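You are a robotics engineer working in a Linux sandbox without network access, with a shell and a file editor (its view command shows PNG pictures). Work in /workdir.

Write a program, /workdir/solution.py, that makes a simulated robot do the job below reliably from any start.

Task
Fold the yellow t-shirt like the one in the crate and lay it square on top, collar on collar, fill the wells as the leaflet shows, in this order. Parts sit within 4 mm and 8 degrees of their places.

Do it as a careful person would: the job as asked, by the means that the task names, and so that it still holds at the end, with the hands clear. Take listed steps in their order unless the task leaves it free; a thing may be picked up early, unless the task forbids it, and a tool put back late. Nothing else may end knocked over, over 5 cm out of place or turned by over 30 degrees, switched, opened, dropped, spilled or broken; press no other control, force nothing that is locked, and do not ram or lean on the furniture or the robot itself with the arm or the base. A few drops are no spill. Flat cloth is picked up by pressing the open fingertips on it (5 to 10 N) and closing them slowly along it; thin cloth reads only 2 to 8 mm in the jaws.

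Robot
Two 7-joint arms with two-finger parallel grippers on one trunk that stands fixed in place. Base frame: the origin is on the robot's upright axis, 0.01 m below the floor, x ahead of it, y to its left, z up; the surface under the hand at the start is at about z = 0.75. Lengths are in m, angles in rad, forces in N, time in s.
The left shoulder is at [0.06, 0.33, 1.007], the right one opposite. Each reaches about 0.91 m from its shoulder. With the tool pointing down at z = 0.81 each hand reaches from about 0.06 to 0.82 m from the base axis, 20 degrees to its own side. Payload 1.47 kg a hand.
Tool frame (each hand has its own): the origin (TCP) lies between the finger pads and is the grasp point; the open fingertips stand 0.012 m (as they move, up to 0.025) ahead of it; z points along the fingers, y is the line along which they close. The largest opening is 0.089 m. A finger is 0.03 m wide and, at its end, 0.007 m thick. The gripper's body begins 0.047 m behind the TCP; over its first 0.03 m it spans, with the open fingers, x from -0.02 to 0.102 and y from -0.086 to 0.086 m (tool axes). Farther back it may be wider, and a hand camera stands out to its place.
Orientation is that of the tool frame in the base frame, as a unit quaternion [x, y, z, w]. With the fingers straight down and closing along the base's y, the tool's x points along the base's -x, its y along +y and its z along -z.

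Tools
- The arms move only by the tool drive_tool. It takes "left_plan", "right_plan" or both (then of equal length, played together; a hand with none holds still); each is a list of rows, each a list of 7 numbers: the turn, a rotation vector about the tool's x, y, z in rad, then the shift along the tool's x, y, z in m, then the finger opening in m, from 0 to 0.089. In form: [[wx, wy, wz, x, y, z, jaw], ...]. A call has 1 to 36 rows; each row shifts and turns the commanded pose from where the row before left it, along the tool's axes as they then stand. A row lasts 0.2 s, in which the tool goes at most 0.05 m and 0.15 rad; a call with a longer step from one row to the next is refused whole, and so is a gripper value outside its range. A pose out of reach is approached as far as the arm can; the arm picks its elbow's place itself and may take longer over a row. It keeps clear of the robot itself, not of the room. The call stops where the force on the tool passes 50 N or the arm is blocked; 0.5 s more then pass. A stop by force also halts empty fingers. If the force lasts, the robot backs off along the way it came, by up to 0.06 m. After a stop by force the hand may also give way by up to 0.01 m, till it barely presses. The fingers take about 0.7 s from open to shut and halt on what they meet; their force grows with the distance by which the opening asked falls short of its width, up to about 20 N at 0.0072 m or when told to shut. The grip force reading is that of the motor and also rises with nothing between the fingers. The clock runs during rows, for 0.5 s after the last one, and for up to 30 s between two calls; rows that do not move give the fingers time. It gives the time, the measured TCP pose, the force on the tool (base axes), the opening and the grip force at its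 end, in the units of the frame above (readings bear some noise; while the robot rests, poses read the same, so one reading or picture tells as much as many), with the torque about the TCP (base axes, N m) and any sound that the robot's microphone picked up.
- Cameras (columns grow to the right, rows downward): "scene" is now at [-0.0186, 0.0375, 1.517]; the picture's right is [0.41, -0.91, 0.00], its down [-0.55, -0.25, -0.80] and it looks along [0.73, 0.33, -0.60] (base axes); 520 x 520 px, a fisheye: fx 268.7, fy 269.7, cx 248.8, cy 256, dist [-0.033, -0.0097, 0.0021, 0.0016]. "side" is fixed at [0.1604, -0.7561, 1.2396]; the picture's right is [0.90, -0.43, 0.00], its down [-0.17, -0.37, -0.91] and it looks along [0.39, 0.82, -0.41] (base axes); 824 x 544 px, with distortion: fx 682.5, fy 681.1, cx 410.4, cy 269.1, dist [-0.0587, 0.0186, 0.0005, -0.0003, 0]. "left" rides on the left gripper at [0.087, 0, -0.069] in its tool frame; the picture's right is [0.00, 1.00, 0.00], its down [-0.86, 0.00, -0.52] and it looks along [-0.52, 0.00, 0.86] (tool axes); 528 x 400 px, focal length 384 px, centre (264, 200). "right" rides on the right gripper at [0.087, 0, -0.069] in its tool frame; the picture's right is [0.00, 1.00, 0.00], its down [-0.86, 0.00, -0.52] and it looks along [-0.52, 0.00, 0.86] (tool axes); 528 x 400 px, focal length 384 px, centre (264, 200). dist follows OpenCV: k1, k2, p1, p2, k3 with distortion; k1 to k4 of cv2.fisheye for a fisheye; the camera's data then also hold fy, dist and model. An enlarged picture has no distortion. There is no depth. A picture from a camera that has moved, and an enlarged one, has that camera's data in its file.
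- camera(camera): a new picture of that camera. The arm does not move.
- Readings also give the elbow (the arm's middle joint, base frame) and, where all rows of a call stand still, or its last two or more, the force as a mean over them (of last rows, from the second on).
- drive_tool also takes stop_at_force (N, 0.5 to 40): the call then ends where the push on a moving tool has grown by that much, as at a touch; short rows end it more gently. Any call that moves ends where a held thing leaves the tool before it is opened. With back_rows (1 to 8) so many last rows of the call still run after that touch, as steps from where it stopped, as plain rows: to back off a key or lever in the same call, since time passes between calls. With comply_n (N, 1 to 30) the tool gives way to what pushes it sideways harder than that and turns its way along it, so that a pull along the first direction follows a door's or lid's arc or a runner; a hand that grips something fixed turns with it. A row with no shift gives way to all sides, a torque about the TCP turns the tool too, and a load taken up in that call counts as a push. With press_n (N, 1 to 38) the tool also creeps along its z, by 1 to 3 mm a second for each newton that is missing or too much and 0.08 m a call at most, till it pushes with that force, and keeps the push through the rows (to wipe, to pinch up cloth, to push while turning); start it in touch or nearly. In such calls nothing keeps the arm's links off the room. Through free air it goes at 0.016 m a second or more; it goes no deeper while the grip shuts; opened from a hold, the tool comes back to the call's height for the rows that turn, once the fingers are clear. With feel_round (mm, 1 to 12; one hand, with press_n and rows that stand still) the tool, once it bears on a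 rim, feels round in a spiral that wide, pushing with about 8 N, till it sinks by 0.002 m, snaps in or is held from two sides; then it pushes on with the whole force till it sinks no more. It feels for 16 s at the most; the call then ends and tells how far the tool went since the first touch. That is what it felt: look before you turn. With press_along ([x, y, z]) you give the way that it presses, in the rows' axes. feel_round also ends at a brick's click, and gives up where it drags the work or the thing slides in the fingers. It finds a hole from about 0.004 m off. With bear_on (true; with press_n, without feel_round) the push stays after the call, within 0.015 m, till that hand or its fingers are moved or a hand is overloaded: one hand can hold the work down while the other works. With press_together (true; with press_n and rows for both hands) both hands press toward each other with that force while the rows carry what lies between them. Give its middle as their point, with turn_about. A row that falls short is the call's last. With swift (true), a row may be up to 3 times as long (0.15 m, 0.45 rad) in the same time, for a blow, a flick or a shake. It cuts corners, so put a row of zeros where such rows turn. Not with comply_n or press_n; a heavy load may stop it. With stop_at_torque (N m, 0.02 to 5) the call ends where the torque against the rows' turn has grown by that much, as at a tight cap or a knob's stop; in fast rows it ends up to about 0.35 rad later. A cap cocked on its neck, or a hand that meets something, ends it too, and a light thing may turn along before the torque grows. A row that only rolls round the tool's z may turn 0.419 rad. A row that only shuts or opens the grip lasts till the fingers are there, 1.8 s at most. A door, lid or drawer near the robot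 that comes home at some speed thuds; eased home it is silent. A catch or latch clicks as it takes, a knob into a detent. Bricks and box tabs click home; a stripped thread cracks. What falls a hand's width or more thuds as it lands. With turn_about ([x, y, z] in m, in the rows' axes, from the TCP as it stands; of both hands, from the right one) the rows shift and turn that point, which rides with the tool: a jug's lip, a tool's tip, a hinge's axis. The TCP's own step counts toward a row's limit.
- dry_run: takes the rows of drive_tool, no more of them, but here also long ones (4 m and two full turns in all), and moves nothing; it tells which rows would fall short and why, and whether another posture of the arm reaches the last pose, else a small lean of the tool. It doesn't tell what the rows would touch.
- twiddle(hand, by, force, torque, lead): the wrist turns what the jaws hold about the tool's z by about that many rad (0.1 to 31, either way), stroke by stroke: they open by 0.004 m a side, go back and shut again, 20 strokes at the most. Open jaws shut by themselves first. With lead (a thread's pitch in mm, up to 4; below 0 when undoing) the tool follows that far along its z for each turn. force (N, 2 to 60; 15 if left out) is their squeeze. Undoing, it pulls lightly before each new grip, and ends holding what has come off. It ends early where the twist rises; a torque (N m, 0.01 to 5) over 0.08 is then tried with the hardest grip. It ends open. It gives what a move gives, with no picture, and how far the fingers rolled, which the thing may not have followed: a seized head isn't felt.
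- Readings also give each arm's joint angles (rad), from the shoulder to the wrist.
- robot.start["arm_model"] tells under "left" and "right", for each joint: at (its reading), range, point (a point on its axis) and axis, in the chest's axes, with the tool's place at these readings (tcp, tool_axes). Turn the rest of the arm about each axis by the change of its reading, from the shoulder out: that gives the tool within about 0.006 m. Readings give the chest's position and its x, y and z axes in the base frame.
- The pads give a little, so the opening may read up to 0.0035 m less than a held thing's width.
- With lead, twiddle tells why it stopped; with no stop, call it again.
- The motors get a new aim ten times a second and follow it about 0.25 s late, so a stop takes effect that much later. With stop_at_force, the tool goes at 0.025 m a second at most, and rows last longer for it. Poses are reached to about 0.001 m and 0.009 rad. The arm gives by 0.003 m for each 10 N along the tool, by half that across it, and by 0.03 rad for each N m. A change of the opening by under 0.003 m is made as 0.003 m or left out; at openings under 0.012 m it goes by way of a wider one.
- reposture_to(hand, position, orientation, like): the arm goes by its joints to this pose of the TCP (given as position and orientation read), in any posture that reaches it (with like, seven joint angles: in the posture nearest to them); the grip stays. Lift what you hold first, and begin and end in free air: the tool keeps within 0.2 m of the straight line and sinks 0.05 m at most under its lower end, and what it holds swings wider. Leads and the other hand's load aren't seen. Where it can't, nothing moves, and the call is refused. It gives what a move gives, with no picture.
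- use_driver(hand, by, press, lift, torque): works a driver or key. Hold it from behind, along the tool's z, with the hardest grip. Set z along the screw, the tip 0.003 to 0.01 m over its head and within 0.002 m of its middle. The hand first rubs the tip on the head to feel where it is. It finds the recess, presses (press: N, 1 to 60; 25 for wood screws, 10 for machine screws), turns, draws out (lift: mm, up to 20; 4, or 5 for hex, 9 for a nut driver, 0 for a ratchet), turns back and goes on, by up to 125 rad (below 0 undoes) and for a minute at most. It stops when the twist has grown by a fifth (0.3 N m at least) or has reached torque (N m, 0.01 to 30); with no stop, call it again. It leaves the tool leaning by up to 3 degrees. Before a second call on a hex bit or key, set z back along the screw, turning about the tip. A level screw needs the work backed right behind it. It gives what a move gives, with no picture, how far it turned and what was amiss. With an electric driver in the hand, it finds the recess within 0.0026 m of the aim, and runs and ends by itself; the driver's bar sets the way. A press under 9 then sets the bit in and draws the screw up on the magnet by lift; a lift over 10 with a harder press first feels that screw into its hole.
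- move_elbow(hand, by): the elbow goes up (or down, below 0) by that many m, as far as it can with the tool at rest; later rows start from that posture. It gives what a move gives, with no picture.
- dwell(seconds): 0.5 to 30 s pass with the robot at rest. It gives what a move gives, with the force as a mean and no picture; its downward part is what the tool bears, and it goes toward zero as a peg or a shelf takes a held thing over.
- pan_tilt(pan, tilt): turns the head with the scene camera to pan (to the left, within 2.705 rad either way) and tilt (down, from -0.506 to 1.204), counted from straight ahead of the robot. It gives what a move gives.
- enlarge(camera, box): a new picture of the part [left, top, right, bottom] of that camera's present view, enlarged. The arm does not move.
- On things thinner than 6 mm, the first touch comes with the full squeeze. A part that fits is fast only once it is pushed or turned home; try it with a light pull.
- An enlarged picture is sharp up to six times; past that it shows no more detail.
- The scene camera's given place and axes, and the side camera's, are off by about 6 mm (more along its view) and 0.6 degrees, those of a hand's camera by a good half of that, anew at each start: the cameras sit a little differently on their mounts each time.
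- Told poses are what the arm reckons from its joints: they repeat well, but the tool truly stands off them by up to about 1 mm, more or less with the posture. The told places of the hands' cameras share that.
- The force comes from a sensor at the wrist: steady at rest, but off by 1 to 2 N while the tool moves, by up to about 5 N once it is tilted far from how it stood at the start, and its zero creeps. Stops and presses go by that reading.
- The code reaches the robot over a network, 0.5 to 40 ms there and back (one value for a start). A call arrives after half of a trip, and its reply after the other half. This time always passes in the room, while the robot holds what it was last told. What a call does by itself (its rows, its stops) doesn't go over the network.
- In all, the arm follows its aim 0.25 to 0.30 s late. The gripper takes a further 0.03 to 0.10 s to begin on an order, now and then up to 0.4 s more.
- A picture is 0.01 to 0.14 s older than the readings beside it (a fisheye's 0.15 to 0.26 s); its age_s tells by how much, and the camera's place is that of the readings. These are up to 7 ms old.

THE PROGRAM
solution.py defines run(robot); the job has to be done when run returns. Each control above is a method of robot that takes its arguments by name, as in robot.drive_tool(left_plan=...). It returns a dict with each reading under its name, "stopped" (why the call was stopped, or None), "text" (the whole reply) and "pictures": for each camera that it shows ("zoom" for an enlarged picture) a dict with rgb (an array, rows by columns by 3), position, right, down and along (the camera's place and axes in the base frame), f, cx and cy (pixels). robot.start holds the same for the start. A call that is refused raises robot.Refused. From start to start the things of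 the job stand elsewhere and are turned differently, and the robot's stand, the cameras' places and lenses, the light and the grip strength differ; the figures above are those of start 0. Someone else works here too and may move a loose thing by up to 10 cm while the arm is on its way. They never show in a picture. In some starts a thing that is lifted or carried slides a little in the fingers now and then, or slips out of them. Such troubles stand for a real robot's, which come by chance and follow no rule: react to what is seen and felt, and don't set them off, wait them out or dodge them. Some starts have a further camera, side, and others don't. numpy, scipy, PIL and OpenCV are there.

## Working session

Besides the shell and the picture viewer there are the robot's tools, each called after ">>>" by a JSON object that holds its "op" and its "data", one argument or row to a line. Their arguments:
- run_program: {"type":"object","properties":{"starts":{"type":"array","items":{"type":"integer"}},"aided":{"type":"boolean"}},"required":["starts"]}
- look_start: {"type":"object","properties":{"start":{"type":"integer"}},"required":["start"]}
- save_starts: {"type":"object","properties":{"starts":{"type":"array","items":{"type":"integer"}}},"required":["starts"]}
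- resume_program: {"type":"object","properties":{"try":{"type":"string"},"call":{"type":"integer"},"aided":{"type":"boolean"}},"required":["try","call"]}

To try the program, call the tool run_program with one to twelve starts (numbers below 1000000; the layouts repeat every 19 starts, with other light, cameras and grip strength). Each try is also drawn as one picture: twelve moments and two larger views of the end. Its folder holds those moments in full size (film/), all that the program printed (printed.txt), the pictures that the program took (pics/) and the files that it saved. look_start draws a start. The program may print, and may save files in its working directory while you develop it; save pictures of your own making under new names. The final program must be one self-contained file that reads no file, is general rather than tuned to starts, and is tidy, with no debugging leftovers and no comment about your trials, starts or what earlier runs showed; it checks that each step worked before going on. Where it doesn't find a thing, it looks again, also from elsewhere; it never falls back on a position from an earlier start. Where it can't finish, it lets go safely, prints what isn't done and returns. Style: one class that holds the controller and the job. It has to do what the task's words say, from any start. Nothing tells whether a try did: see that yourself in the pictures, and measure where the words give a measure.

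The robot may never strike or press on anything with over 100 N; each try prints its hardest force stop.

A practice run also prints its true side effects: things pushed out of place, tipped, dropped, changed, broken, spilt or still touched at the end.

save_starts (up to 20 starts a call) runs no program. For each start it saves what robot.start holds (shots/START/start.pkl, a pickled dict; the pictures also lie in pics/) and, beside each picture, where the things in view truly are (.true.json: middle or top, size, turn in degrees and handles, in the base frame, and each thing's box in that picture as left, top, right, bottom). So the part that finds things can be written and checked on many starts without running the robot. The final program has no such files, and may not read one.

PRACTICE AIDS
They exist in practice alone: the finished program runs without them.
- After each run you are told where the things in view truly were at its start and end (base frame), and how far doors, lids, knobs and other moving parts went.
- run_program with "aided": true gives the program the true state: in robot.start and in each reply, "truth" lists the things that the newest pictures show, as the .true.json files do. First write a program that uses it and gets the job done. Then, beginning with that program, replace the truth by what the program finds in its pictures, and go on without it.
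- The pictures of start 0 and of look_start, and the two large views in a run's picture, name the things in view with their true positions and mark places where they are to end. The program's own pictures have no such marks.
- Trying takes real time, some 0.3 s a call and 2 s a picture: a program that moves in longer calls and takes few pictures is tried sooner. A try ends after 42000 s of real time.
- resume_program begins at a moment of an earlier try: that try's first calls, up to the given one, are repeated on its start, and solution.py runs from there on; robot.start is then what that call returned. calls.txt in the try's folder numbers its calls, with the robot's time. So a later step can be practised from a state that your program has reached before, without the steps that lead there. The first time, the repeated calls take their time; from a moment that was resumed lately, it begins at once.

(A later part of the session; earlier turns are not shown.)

View /workdir/tmp/a.png

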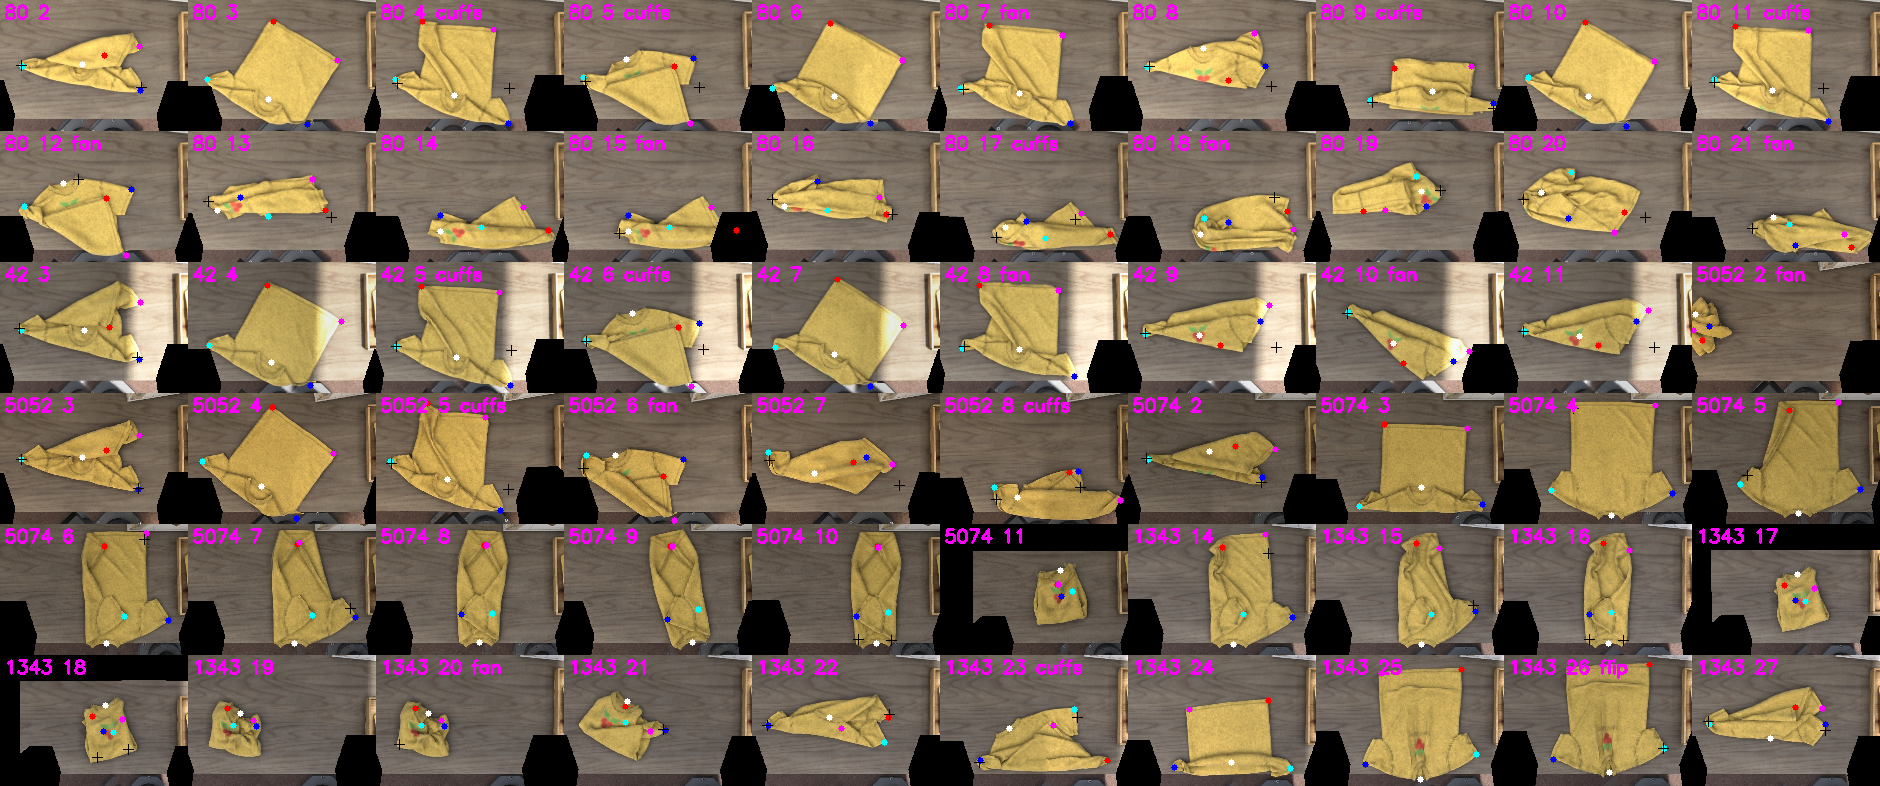

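```bash
cd /workdir && wc -l src/*.py && cat src/45_cloth.py
```

```text
   42 src/00_head.py
   77 src/05_util.py
   24 src/06_shapes.py
  294 src/10_motion.py
   95 src/20_see.py
   45 src/22_cal.py
  123 src/24_fit.py
  303 src/30_parts.py
  169 src/40_clothsee.py
  355 src/45_cloth.py
  115 src/60_job.py
 1642 total

    # ------------------------------------------------------------------ handling the shirt

    def level_way(self, h, places, z, yaw, jaw, lean=0.0):
        """Heading and lean, near those asked, that put both fingertips evenly on each of the places."""
        options = sorted((abs(turn) + 1.5 * abs(other - lean), yaw + turn, other)
                         for turn in np.arange(-1, 1.01, 0.1) for other in np.arange(-0.4, 1.11, 0.05))
        for _, yaw, lean in options:
            ways = [self.tips_at(xy, z, tool(yaw, lean), jaw) for xy in places]
            if all(self.stretch(h, *way[:2]) < WRIST_REACH and self.clearance(way, self.obstacles('shirt')) > -0.003 for way in ways):
                return yaw, lean
        raise RuntimeError('the shirt is out of reach')

    def touch(self, ways, force):
        """Set fingertips down near way points, one hand after the other. Gives the way points that press with force."""
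        self.travel({h: (p + UP * 0.04, R, jaw) for h, (p, R, jaw) in ways.items()}, 0.12)
        pressed = {}
        for h, (p, R, jaw) in ways.items():
            idle = self.load(h)
            self.go(h, (p - UP * 0.02, R, jaw), step=0.004, stop_at_force=3)
            pressed[h] = self.pose(h)[0] - UP * np.clip(force - self.load(h) + idle, -8, force) * 0.0003, R, jaw
            self.note('touch', h, self.pose(h)[0] - p, self.load(h) - idle)
        return pressed

    def pinch(self, grips, jaw=0.05, cant=0.0, z=0.0):
        """Pinch up cloth at {hand: (place, heading of the tool)}. Gives the headings used."""
        poses = {h: self.level_way(h, [xy], z, yaw, jaw, cant) for h, (xy, yaw) in grips.items()}

        def way(h, deeper):
            xy, (yaw, lean) = grips[h][0], poses[h]
            return self.tips_at(xy + deeper * self.inland(xy) + np.clip(0.04 * lean, -0.009, 0.009) * ray(yaw), z, tool(yaw, lean), jaw)

        for force, deeper in ((5, 0.0), (7, 0.012), (9, 0.024)):
            ways = self.touch({h: way(h, deeper) for h in grips if h not in self.holding}, force)
            self.move({h: [(p, R, jaw), (p - R.apply(UP) * (self.tip(0) - self.tip(jaw)), R, 0.0)] for h, (p, R, _) in ways.items()})
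            self.note('pinch', {h: (np.round(grips[h][0], 3).tolist(), np.round(poses[h], 2).tolist(), self.width(h)) for h in grips})
            self.holding |= {h for h in ways if self.width(h) > 0.0013}
            if self.holding >= set(grips):
                return {h: poses[h][0] for h in grips}
        raise RuntimeError('the fingers have missed the cloth')

    def lead(self, ways, **options):
        """Move with cloth in the fingers, and check that it is still there."""
        self.move(ways, **options)
        self.note('lead', [(np.round(self.pose(h)[0] - ways[h][-1][0], 3).tolist(), self.width(h), np.round(self.last[h + '_joint angles'], 1).tolist()) for h in ways])
        if min(map(self.width, ways)) < 0.0004:
            raise RuntimeError('the cloth has slipped from the fingers')

    def let_go(self, *hands, jaw=0.03):
        self.holding -= set(hands)
        self.move({h: [self.shifted(h, UP * z, jaw) for z in (0.002, 0.004, 0.09)] for h in hands})

    def abreast(self, span, yaws, *stops, cant=0.0):
        """Way points for both hands, span apart, at stops (frame of their middle, height, least lean)."""
        def way(h, frame, z, lean):
            xy = outward(np.array(frame), [0, SIDE[h] * span / 2])
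            for yaw in np.linspace(frame[2] + yaws[h], self.bearing(h, xy), 16)[:8]:
                turned = self.over(h, xy, z, yaw, 0.0, lean, cant)
                if self.clearance(turned, self.obstacles('shirt')) > 0.004:
                    break
            return turned

        return {h: [way(h, *stop) for stop in stops] for h in HANDS}

    def fan_out(self, place, yaw, twist):
        """Lift the shirt by a tip till it hangs free, turn it, and lay it out toward the left.
        Gives the points that it then covers."""
        yaw = self.pinch(dict(left=(place, yaw)), 0.06)['left']
        y, turned = self.line, 0.2 + twist
        self.lead(dict(left=[self.over('left', xy, z, yaw + share * (turned - yaw)) for xy, z, share in (
            (place, 0.1, 0), ((place + [0.14, y]) / 2, 0.45, 0.3), ((0.08, y + 0.04), 0.58, 0.65), ((0.238, y - 0.21), 0.58, 1))]), rest=4)
        self.lead(dict(left=[self.over('left', xy, z, turned) for xy, z in (
            ((0.226, y + 0.03), 0.29), ((0.214, y + 0.27), 0.04), ((0.21, y + 0.35), 0.012))]), step=0.1)
        self.let_go('left')
        return self.observe((0.22, self.line + 0.08))

    def hang_up(self, grips):
        """Lift the shirt by two tips and stretch it between the hands. Gives their distance."""
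        place, yaw = grips['right']
        excess = self.distance('right', place) - 0.8
        if excess > 0.04:
            shift, inner = -excess * ray(self.bearing('right', place)), place + 0.055 * self.inland(place)
            self.slide_cloth(inner, inner + shift)
            grips = dict(grips, right=(place + shift, yaw))
        yaws, square = self.pinch(grips), dict(left=0.0, right=0.0)
        (left, _), (right, _) = (grips[h] for h in HANDS)
        frame, aloft = at((left + right) / 2, heading(left - right) - np.pi / 2), ((0.2, self.line, 0), 0.43, 0)
        ways = self.abreast(min(0.44, norm(left - right)), {h: yaws[h] - frame[2] for h in HANDS}, (frame, 0.1, 0))
        self.lead({h: ways[h] + high for h, high in self.abreast(min(0.43, norm(left - right)), square, aloft).items()})
        self.lead(self.abreast(0.53, square, aloft), stop_at_force=3)
        span = norm(self.fingertips('left') - self.fingertips('right')) - 0.015
        self.note('span', span)
        return span

    def spread(self, grips, by_cuffs=True):
        """Hang the shirt up and lay it out toward the robot: as far as the bench's edge if it hangs by its cuffs,
        else just far enough to show its corners. Where the right hand cannot reach far, it is laid askew."""
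        span, y, skew = self.hang_up(grips), self.line, 0.0
        x = self.depth('right', y - span / 2 - 0.08, 0.89)
        y -= np.clip(2 * (self.distance('right', (0.35, y - span / 2)) - 0.85), 0, 0.08 if x > 0.31 else 0.05)
        if not by_cuffs or span < 0.45:
            x = min(0.3, x - 0.03)
            stops = (0, 0.33, 0), (x - 0.07, 0.38 - x, 0.3), (x - 0.07, 0.015, 0.3)
        else:
            if x < 0.31:
                skew = -np.arcsin(min(0.6, (0.37 - x) / (span / 2)))
            x = x - 0.02 - np.sin(skew) * span / 2 if skew else 0.385
            stops = (0.01, 0.36, 0), (0.19, 0.18, 0.4), (0.32, 0.05, 0.4), (0.355, 0.012, 0.3)
            if not self.print_shows(np.array([0.2, self.line, 0.38])):
                stops = stops[0], (0.19, 0.2, 0.4), (0.335, 0.115, 0.3), (0.235, 0.01, 0.3), (0.355, 0.008, 0.3)
        ways = self.abreast(span, dict(left=0.0, right=0.0), *((at(outward(np.array([x, y, skew]), [-back, 0]), skew), z, lean)
                                                               for back, z, lean in ((0, 0.4, 0), *stops)))
        self.lead({h: way[:1] for h, way in ways.items()}, rest=3, slack=0.04)
        self.lead({h: way[1:] for h, way in ways.items()})
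        self.let_go(*HANDS)

    def brush_open(self, frame):
        """Hold the shirt down with one hand and brush its turned-back top over the bench's edge with the other."""
        bearing = self.bearing('right', (0.25, frame[1] - 0.09))
        pin = outward(frame, [0.25 - frame[0], -0.09 if bearing > 0.35 else -0.14])
        pin -= max(0.0, self.distance('right', pin) - 0.865) * ray(bearing)
        self.go('right', self.touch(dict(right=self.over('right', pin, 0.0, bearing, 0.024, 0.8)), 5)['right'])
        self.holding.add('right')
        for x, y in ((0.168, 0), (0.118, 0.11), (0.108, -0.08)):
            start = outward(frame, [x - frame[0], y])
            start[0] -= max(0.0, 0.13 - inward(at(pin, bearing), start)[1]) / np.sin(bearing)
            if start[0] < 0.02:
                continue
            end = np.array([-0.025, start[1] + 0.3 * y])
            ways = [self.over('left', xy, z, np.pi / 2, 0.016) for xy, z in ((start, 0.05), (start, 0.008), (end, 0.008))]
            self.travel(dict(left=ways[0]), 0.07)
            self.go('left', *ways[1:], step=0.025, slack=0.05)
        self.holding.clear()
        self.move({h: [self.shifted(h, UP * 0.1)] for h in HANDS})

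    def slide_cloth(self, place, goal, turn=0.0, z=0.0):
        """Press open fingertips on the shirt and slide it over what it lies on."""
        h = self.nearer(goal)
        yaw, lean = self.level_way(h, [place, goal], z, 0.0, 0.085)
        way = self.touch({h: self.tips_at(place, z, tool(yaw - turn / 2, lean), 0.085)}, 7)[h]
        p, R, jaw = self.tips_at(goal, z, tool(yaw + turn / 2, lean), 0.085)
        self.go(h, way, (at(p[:2], way[0][2]), R, jaw), step=0.015, rest=1)
        self.go(h, self.shifted(h, UP * 0.15))

    def open_top(self):
        """Where the shirt's body lies flat, turn it straight, open its top and draw it onto the bench.
        Gives what fit_shirt gives."""
        frame, body, top = self.fit_shirt()
        for _ in range(4):
            self.note('FIT', frame, body, top)
            if body > 0.02 or frame[0] > HEM - 0.022:
                break
            if abs(frame[2]) > 0.2:
                goal = outward(frame, [-0.33, 0]) + [0.34, 0]
            else:
                goal = np.array([HEM, np.clip(frame[1], self.line - 0.02, max(self.line, frame[1] - 0.05))])
                if frame[0] < HEM - 0.055:
                    self.brush_open(frame)
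            inset = [max(0.09, self.distance(self.nearer(goal), goal) - 0.83), 0.0]
            self.slide_cloth(outward(frame, np.negative(inset)), goal - inset, -frame[2])
            self.observe((0.24, goal[1]))
            frame, body, top = self.fit_shirt()
        return frame, body, top

    def unfold(self):
        """Bring the shirt to lie flat on its face, with its collar toward the robot. Gives its frame.
        It is spread by its cuffs where they show, and else fanned out from a tip and spread by the fan's ends."""
        self.observe((0.22, self.line + 0.12))
        fans, spreads = cycle(((LEFT, 0.0), (FAR, 0.0), (LEFT, -np.pi), (-LEFT, 0.0))), 0
        for _ in range(self.V.get('rounds', 16)):
            frame, body, top = self.open_top()
            cloth, face_up = self.bench[self.cloth], body < 0.02 and self.face_up()
            if body < 0.015 and top < 0.03 and not face_up:
                return frame
            cuffs = None if face_up or spreads == 2 else self.cuffs(cloth)
            spreads = spreads + 1 if cuffs else 0
            self.note('ROUND', 'cuffs' if cuffs else 'flip' if face_up else 'fan')
            if cuffs:
                self.spread(cuffs)
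            elif self.heaped:
                self.heaped = False
                self.spread(self.fan_tips(self.fan_out(*self.loose_end(cloth), -np.pi)))
            else:
                toward, twist = (-LEFT, 0.0) if face_up else next(fans)
                for _ in range(5):
                    cloth = self.fan_out(*self.corner(cloth, cloth[np.argmax(cloth @ toward)]), twist)
                    apex, toward, twist = cloth[np.argmax(cloth @ LEFT)], -LEFT, 0.0
                    if norm(cloth - apex).max() > 0.49:
                        break
                self.spread(dict(left=self.corner(cloth, apex), right=self.corner(cloth, cloth[norm(cloth - apex).argmax()], 0.0)), False)
            self.observe((0.2, self.line))
        raise RuntimeError('the shirt does not come to lie flat')

    def fold_over(self, start, end, stroke):
        """Pinch the cloth's edge, lay it over in an arc and stroke it down."""
        h = 'left' if self.distance('left', start) < 0.8 else self.nearer(start)
        yaw, lean = self.level_way(h, [start, end], 0.0, wrap(heading(end - start) + np.pi / 2, np.pi), 0.05)
        self.pinch({h: (start, yaw)}, cant=lean)
        R, top = self.pose(h)[1], 0.42 * norm(end - start)
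        self.lead({h: [self.tips_at(start + share * (end - start), 0.013 + rise * top, R, 0.0)
                       for share, rise in ((0.04, 0.25), (0.18, 0.65), (0.5, 1), (0.82, 0.5), (1, 0))]})
        if stroke:
            self.holding.clear()
            on = end + 0.035 * unit(end - start)
            self.go(h, *(self.tips_at(xy, z, R, 0.024) for xy, z in ((end, 0.012), (end, 0.011), (on, 0.011), (on, 0.08))), step=0.03)
        else:
            self.let_go(h)

    def next_fold(self, frame, shirt, side, first):
        """Start and end of the next fold of one side of the shirt, whose points are given with that side toward +y,
        and whether it is the sleeve's. None once the side is straight."""
        def in_reach(x, y):
            return x - max(0.0, min(self.distance(h, outward(frame, [x, side * y])) for h in HANDS) - 0.855)

        (x, edge), hem = shirt[np.argmax(shirt @ [0.05, 1])], shirt[np.argmax(shirt @ [1, 1]), 0]
        sleeve = not first and x < -0.25 and edge > 0.16
        if sleeve:
            x, end = shirt[np.argmax(shirt @ [-0.3, 1]), 0] + 0.035, (-0.304, -0.035 + 0.006 * side)
        elif edge + 0.05 * x > 0.105:
            x = in_reach(hem - 0.025 if first else min(x, hem - 0.025), edge)
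            end = in_reach(x - (hem + 0.005) * (x > hem - 0.06) - 0.015 * first, 0.044), 0.044
        else:
            return None
        return np.array([(x, shirt[abs(shirt[:, 0] - x) < 0.006, 1].max() - 0.008), end]), sleeve

    def fold_sides(self, frame):
        """Fold in the hem's corner, the sleeve and whatever else lies too far out, on one side and then on the other.
        The opposite edge tells how far the shirt's middle line has crept meanwhile."""
        def flank(side):
            x, y = inward(frame, self.bench[self.cloth]).T
            return side * np.array([np.max(side * y * (abs(x - row) < 0.01)) for row in rows])

        rows, creep = np.linspace(-0.24, -0.04, 5), np.zeros(5)
        for side in (1, -1):
            opposite = flank(-side) - creep
            for n in range(5):
                x, y = inward(frame, self.bench[self.cloth]).T
                fold = self.next_fold(frame, np.stack([x, side * (y - np.interp(x, rows, creep))], 1), side, n == 0)
                if fold is None:
                    break
                (x, y), sleeve = fold[0].T, fold[1]
                self.fold_over(*outward(frame, np.stack([x, side * y + np.interp(x, rows, creep)], 1)), sleeve)
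                self.observe((0.24, frame[1]))
                creep = np.clip(flank(-side) - opposite, -0.035, 0.035)
        length, width = self.box(self.bench[self.cloth])[1]
        self.note('STRIP', length, width)
        if length < 0.42 or not 0.16 < width < 0.25:
            raise RuntimeError('the sides have not folded straight')

    def near_corners(self, inset, depth):
        """The frame between the near corners of the cloth, so far from its sides and its end, and their distance."""
        cloth = self.bench[self.cloth]
        frame, size = self.box(cloth)
        x, y = inward(frame, cloth).T
        across = y[abs(x + size[0] / 2 - 0.05) < 0.01]
        span = max(np.ptp(across) - 2 * inset, 0.135)
        left, right = (outward(frame, [x[abs(y - across.mean() - side * (span / 2 - 0.01)) < 0.005].min() + depth,
                                       across.mean() + side * span / 2]) for side in (1, -1))
        return at((left + right) / 2, heading(left - right) - np.pi / 2), span

    def pinch_abreast(self, frame, span, jaw, cant=0.0):
        self.pinch({h: (outward(frame, [0, SIDE[h] * span / 2]), frame[2] + OUTWARD[h]) for h in HANDS}, jaw, cant)

    def draw_depth(self, y):
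        """How far toward the robot the hands can draw the shirt along a line across the bench."""
        x = self.shoulder('left')[0]
        return max(-0.14, x + 0.65 * (self.depth('left', y + 0.075, 0.27) - x))

    def shift_strip(self, y):
        """Slide the folded strip sideways by turns at its two ends, till it lies near a line across the bench."""
        for _ in range(8):
            cloth = self.bench[self.cloth]
            ends = [cloth[abs(cloth[:, 0] - x) < 0.02].mean(0) for x in np.percentile(cloth[:, 0], [22, 78])]
            place = max(ends, key=lambda end: abs(end[1] - y))
            if abs(place[1] - y) < 0.022:
                break
            shift = np.clip(0.9 * (y - place[1]), -0.08, 0.08)
            self.slide_cloth(place, place + shift * LEFT, shift / 0.29 * np.sign(place[0] - cloth[:, 0].mean()))
            self.observe((0.24, place[1]))

    def fold_in_half(self):
        """Take the strip by both shoulders, draw it back until its hem is in reach, and lay the shoulders on the hem.
        What the hands lack in room to draw back, they make up by lifting."""
        y = self.box(self.bench[self.cloth])[0][1]
        if abs(y - self.fold_line) > 0.05:
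            self.shift_strip(self.fold_line)
        y = y if 0 < y - self.fold_line < 0.05 and self.distance('right', (0.27, y - 0.075)) < 0.83 else self.fold_line
        grip, span = self.near_corners(0.018, 0.014)
        back = self.draw_depth(y)
        lack = max(0.0, back + 0.426 - self.depth('right', y - 0.075, 0.885))
        self.pinch_abreast(grip, span, 0.06)
        arc = (0, 0.04 + 1.3 * lack), (0.035 - 0.1 * lack, 0.077 + 0.8 * lack), (0.13 - 0.4 * lack, 0.11 + 0.3 * lack), (0.31 - lack, 0.11)
        self.lead(self.abreast(span, OUTWARD, (grip, 0.02 + 0.3 * grip[0], 0), *(((back + on, y, 0), z, 0) for on, z in arc)), rest=1)
        hem = self.find_hem(back + 0.33 - lack)
        self.note('HEM', hem, back, lack)
        stops = [(at(outward(hem, [x, 0]), hem[2]), z, 0) for x, z in ((-0.045, 0.06), (-0.02, 0.02))]
        self.lead(self.abreast(span, OUTWARD, *stops), step=0.04, slack=0.04)
        self.let_go(*HANDS)
        if hem[0] < 0.25:
            self.slide_cloth(outward(hem, [-0.07, 0]), np.array([0.195, y + 0.02]), -hem[2])
        self.find_packet()

    def lay_aside(self, h):
        """Lift the held shirt clear of everything and put it down in a heap on the free part of the bench."""
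        ys = self.line + np.array(dict(left=(0.05, 0.28), right=(-0.1, -0.1))[h])
        stops = (self.fingertips(h)[:2], 0.5), ((0.2, ys[0]), 0.55), ((0.2, ys[1]), 0.05)
        self.go(h, *(self.over(h, xy, z, self.yaw(h)) for xy, z in stops), slack=np.inf)

    def fetch_shirt(self):
        """Take the shirt away from the crate, whether it lies in it or beside it."""
        if self.cloth is None:
            self.cloth = beyond(self.pile(), PILE[2:], self.bench) < 0
            self.pinch(dict(left=(outward(self.pile(), [-0.06, 0.06]), 0.0)), 0.06, z=PILE_TOP + 0.005)
        else:
            self.pinch(dict(left=self.loose_end(self.observe((0.22, self.line)))), 0.06)
        self.lay_aside('left')
        self.let_go('left')
        self.observe((0.22, self.line + 0.12))

    def lay_on_pile(self):
        """Take the folded shirt by the corners of its fold and lay it on the one in the crate, collar first."""
        frame = self.find_packet()
        grip, span = self.near_corners(0.035, 0.017)
        self.pinch_abreast(grip, span, 0.07)
        self.folded = False
        pile, hang = at(outward(self.pile(), [0.014, 0.002]), self.crate[2]), PILE[2] - 0.041

        def stop(base, x, z):
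            return at(outward(base, [PILE[2] / 2 + x, 0]), base[2]), z, 0.0

        high = hang + RIM + 0.03
        self.lead(self.abreast(span, OUTWARD, stop(frame, -hang, 0.04), stop(frame, -0.5 * hang, high),
                               *(stop(pile, x, high) for x in (-0.03, -0.01, -0.005, -0.005)),
                               *(stop(pile, -0.009 - back * hang, PILE_TOP + 0.012 + rise * hang)
                                 for back, rise in ((-0.02, 1), (0.2, 0.82), (0.6, 0.5), (0.95, 0.12), (1, 0)))), step=0.07)
        self.holding.clear()
        back = at(-ray(pile[2]), 0.0)
        self.move({h: [self.shifted(h, back * x + UP * z, 0.024) for x, z in ((0.005, 0.006), (0.01, 0.008), (0.03, 0.008), (0.025, 0.09))]
                   for h in HANDS}, 0.03)
        self.cloth = None

    def square_up(self):
        """Slide the shirt to the middle of the pile, and check that it keeps to its edges with the print in the middle."""
        over, berries = self.inspect_pile()
        for _ in range(2):
            shift = np.clip(0.55 * (over[1] - over[0]), -0.03, 0.03)
            if over.max() < self.V.get('nudge', 0.012) or norm(shift) < 0.004:
                break
            self.end()
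            place = 0.055 * unit(shift)
            self.slide_cloth(*outward(self.pile(), [place, place + shift]), z=PILE_TOP + 0.004)
            over, berries = self.inspect_pile()
        self.end()
        if abs(over).max() > 0.025 or abs(over.sum(0)).max() > 0.03 or len(berries) < BERRIES or abs(np.median(berries[:, 1])) > 0.035:
            raise RuntimeError('the shirt does not lie square on the other')
```

```bash
cd /workdir && cat src/60_job.py && cat dev/d7.py dev/hooks.py dev/tail.py mk.sh
```

```text
    # ------------------------------------------------------------------ the job

    def withdraw(self):
        """Put down whatever is still held, open the hands and take them out of the way."""
        laden = [h for h in HANDS if h in self.holding and self.width(h) > self.jaw[h] + 0.0006][:1]
        for h in set(HANDS) - self.parked - set(laden):
            self.release(h, 0.014)
            self.park(h)
        for h in laden:
            tips = self.fingertips(h)
            if self.jaw[h] == 0 and (tips[2] > 0.03 or tips[0] < 0):
                self.lay_aside(h)
            self.holding.discard(h)
            self.go(h, self.shifted(h, -UP * max(0.0, self.fingertips(h)[2] - 0.02)), stop_at_force=3, slack=np.inf)
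            self.release(h, 0.014)
            self.park(h)

    def persist(self, step, *arguments, tries=4):
        """Do a step; where it goes wrong, withdraw, look at everything anew and try it again."""
        for attempt in range(tries):
            try:
                if attempt:
                    mishaps = [self.pose(h)[0][:2] for h in set(HANDS) - self.parked]
                    self.withdraw()
                    if self.line is not None:
                        self.locate_crate()
                        self.take_stock(mishaps)
                return step(*arguments)
            except (RuntimeError, self.robot.Refused) as trouble:
                if attempt == tries - 1:
                    raise
                print('Trying again:', trouble)
                self.trouble()

    def plan_bench(self):
        """Choose where to spread and halve the shirt, and where to have the crate meanwhile, for both hands to reach.
        The berths are the crate's frames along its track: to be filled, as found, out of the way, and to take the shirt."""
        def slid(x, y):
            return at(outward(self.crate, [x, y]), self.crate[2])

        def cost(plan):
            x, y, line = plan
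            short = [self.distance(h, outward(slid(x, y), [0.122, PILE[1] + SIDE[h] * 0.075])) - 0.89 for h in HANDS]
            short += [self.distance('right', (self.draw_depth(line) + 0.41, line - 0.075)) - 0.845, 5 * (wall + y + 0.169 - line)]
            return 20 * np.maximum(short, 0).sum() + 0.1 * (y != aside) + 0.3 * (y + abs(line - self.line)) + 0.2 * (x < 0) - 2 * x

        wall, shifts = self.crate[1] + CRATE[3] / 2, np.arange(0, -0.255, -0.01)
        far = np.array([self.distance('right', (0.25, wall + shift + 0.22)) for shift in shifts])
        aside = 0.0 if far[0] < 0.89 else shifts[np.argmin(abs(far - 0.84))]
        self.line = np.clip(self.shoulder('left')[1] - 0.13, wall + aside + 0.31, wall + aside + (0.31 if aside else 0.4))
        x, y, self.fold_line = min(product(np.arange(0, -0.21, -0.04), aside + np.arange(0, 0.27, 0.02),
                                           self.line + np.arange(-0.14, 0.11, 0.02)), key=cost)
        last = self.well('soap carton')
        nearer = -0.03 * (self.distance(self.nearer(last), last) > 0.81)
        self.berths = dict(fill=slid(nearer, 0), home=slid(0, 0), aside=slid(0, aside), bend=slid(0, y), load=slid(x, y))
        self.note('PLAN', aside, x, y, self.line, self.fold_line, cost((x, y, self.fold_line)))

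    def make_room(self):
        """Move aside the parts that are in the way, and the crate if need be."""
        self.observe((0.22, self.berths['home'][1] + 0.6))
        if not self.parts:
            self.take_stock()
        for name in sorted(self.parts, key=lambda name: self.parts[name][1]):
            if self.intrusion(name, self.parts[name][:2]) > 0:
                self.move_part(name, self.free_spot(name, self.parts[name][:2]))
        self.slide_crate(self.berths['aside'])

    def pack_shirt(self):
        if not self.folded:
            if norm(self.crate[:2] - self.berths['aside'][:2]) > 0.025 or self.cloth is None:
                self.fetch_shirt()
                self.bring_crate(self.berths['aside'])
            self.fold_sides(self.unfold())
            self.fold_in_half()
        self.bring_crate(self.berths['load'])
        self.lay_on_pile()
        self.square_up()
        self.done.append('shirt')

    def bring_crate(self, berth):
        """Slide the crate to a berth, going along the bench only at the depth at which it was found."""
        self.locate_crate()
        home = self.berths['home']
        ys = [inward(home, frame[:2])[1] for frame in (self.crate, berth)]
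        for y in ys if abs(ys[0] - ys[1]) > 0.02 else ():
            self.persist(self.slide_crate, at(outward(home, [0, y]), home[2]))
        self.persist(self.slide_crate, berth)

    def fill_wells(self):
        for name in PARTS:
            if name not in self.done:
                self.move_part(name)
                self.done.append(name)
                self.parts[name] = self.well(name)
                if not self.sits(name):
                    raise RuntimeError('the %s does not sit in its well' % name)

    def work(self):
        self.persist(self.survey, tries=3)
        self.plan_bench()
        self.persist(self.make_room, tries=8)
        self.persist(self.pack_shirt, tries=self.V.get('tries', 4))
        self.bring_crate(self.berths['fill'])
        self.berths = {}
        self.persist(self.fill_wells, tries=14)

    def run(self):
        for step in self.work, self.withdraw:
            try:
                step()
            except (RuntimeError, self.robot.Refused) as trouble:
                print('Stopped:', trouble)
        missing = [name for name in ('shirt', *PARTS) if name not in self.done]
        print('Not packed: ' + ', '.join(missing) if missing else 'The crate is packed.')

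class D7(Dev):
    def pack_shirt(self):
        if self.V.pop('crumple', None):
            cloth = self.observe((0.22, self.line + 0.12)); self.heaped = False
            self.pinch(dict(left=(cloth.mean(0) + 0.05 * ray(START * 1.0), 0.0)), 0.06, z=0.02)
            self.lay_aside('left'); self.let_go('left')
        super().pack_shirt()
    def fill_wells(self):
        if self.V['wells']: super().fill_wells()
def run(robot):
    b = D7(robot); odd = START in (5003, 5061, 5052, 42, 80, 99, 5074)
    b.V = dict(rounds=7, tries=2, nudge=0.006, crumple=not odd, wells=odd); b.note(b.V)
    b.run()

import os, pickle, time, traceback, sys
START = int(os.getcwd().split('start')[-1].split('_')[0]) if 'start' in os.getcwd() else -1
class Dev(Packer):
    V = {}; count = 0; t0 = time.time()
    def snap(self, name):
        r = self.robot.camera(camera='scene'); self.count += 1
        cv2.imwrite('c%02d_%s.png' % (self.count, name), r['pictures']['scene']['rgb'][..., ::-1])
        self.tell(name, r)
        if name == 'mid': self.dump(name)
    def tell(self, name, r):
        for t in r.get('truth') or []:
            if t['name'] == 'yellow t-shirt':
                self.keys = self.local(t['own_corners'] + [t['neck']])
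                self.note('TRUE', name, '%.0fmin' % ((time.time() - self.t0) / 60), np.round(1000 * self.keys).astype(int).tolist(), t['lies_open'], 'top', t['top_z'] - self.origin[2])
                if name == 'end': self.note('BOXTRUE', np.round(1000 * inward(self.pile(), self.local(t['corners'] + [t['neck']])[:, :2])).astype(int).tolist())
    def dump(self, name):
        pickle.dump({k: v for k, v in self.__dict__.items() if k not in ('robot', 'bench', 'last')}, open('o%02d_%s.pkl' % (self.count, name), 'wb'))
    def restore(self, f):
        self.__dict__.update(pickle.load(open('/workdir/runs/' + f, 'rb')))
        self.model = self.model or pickle.load(open('/workdir/shots/0/start.pkl', 'rb'))['arm_model']
    def end(self, name='end'):
        self.count += 1; self.tell(name, self.robot.camera(camera=self.shots[0]['hand'])); self.dump(name)
    def observe(self, *a, **k):
        P = super().observe(*a, **k); self.end('obs')
        return P
    def trouble(self):
        print('   AT', [(f.name, f.lineno) for f in traceback.extract_tb(sys.exc_info()[2])]); self.snap('trouble')
        for t in self.robot.camera(camera='right').get('truth', []) + self.robot.camera(camera='left').get('truth', []):
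            if t['name'] in self.parts and norm(self.local(t['centre'])[:2] - self.parts[t['name']][:2]) > 0.004: self.note('MOVED', t['name'], self.local(t['centre']), self.parts[t['name']], t['tilt'])
    def work(self):
        try: super().work()
        except Exception: print('   AT', [(f.name, f.lineno) for f in traceback.extract_tb(sys.exc_info()[2])]); self.snap('trouble'); raise
_run = run
def run(robot):
    import sys, traceback
    out = sys.stdout
    sys.stdout = open('log.txt', 'w')
    try:
        _run(robot)
    except Exception:
        traceback.print_exc(file=sys.stdout); print(repr(sys.exc_info()[1]), file=out)
    finally:
        sys.stdout.close(); sys.stdout = out
cd /workdir; cat src/[0-9]*.py > dev/sol.py; cat dev/sol.py "$@" > solution.py; python3 -c "import solution"
```

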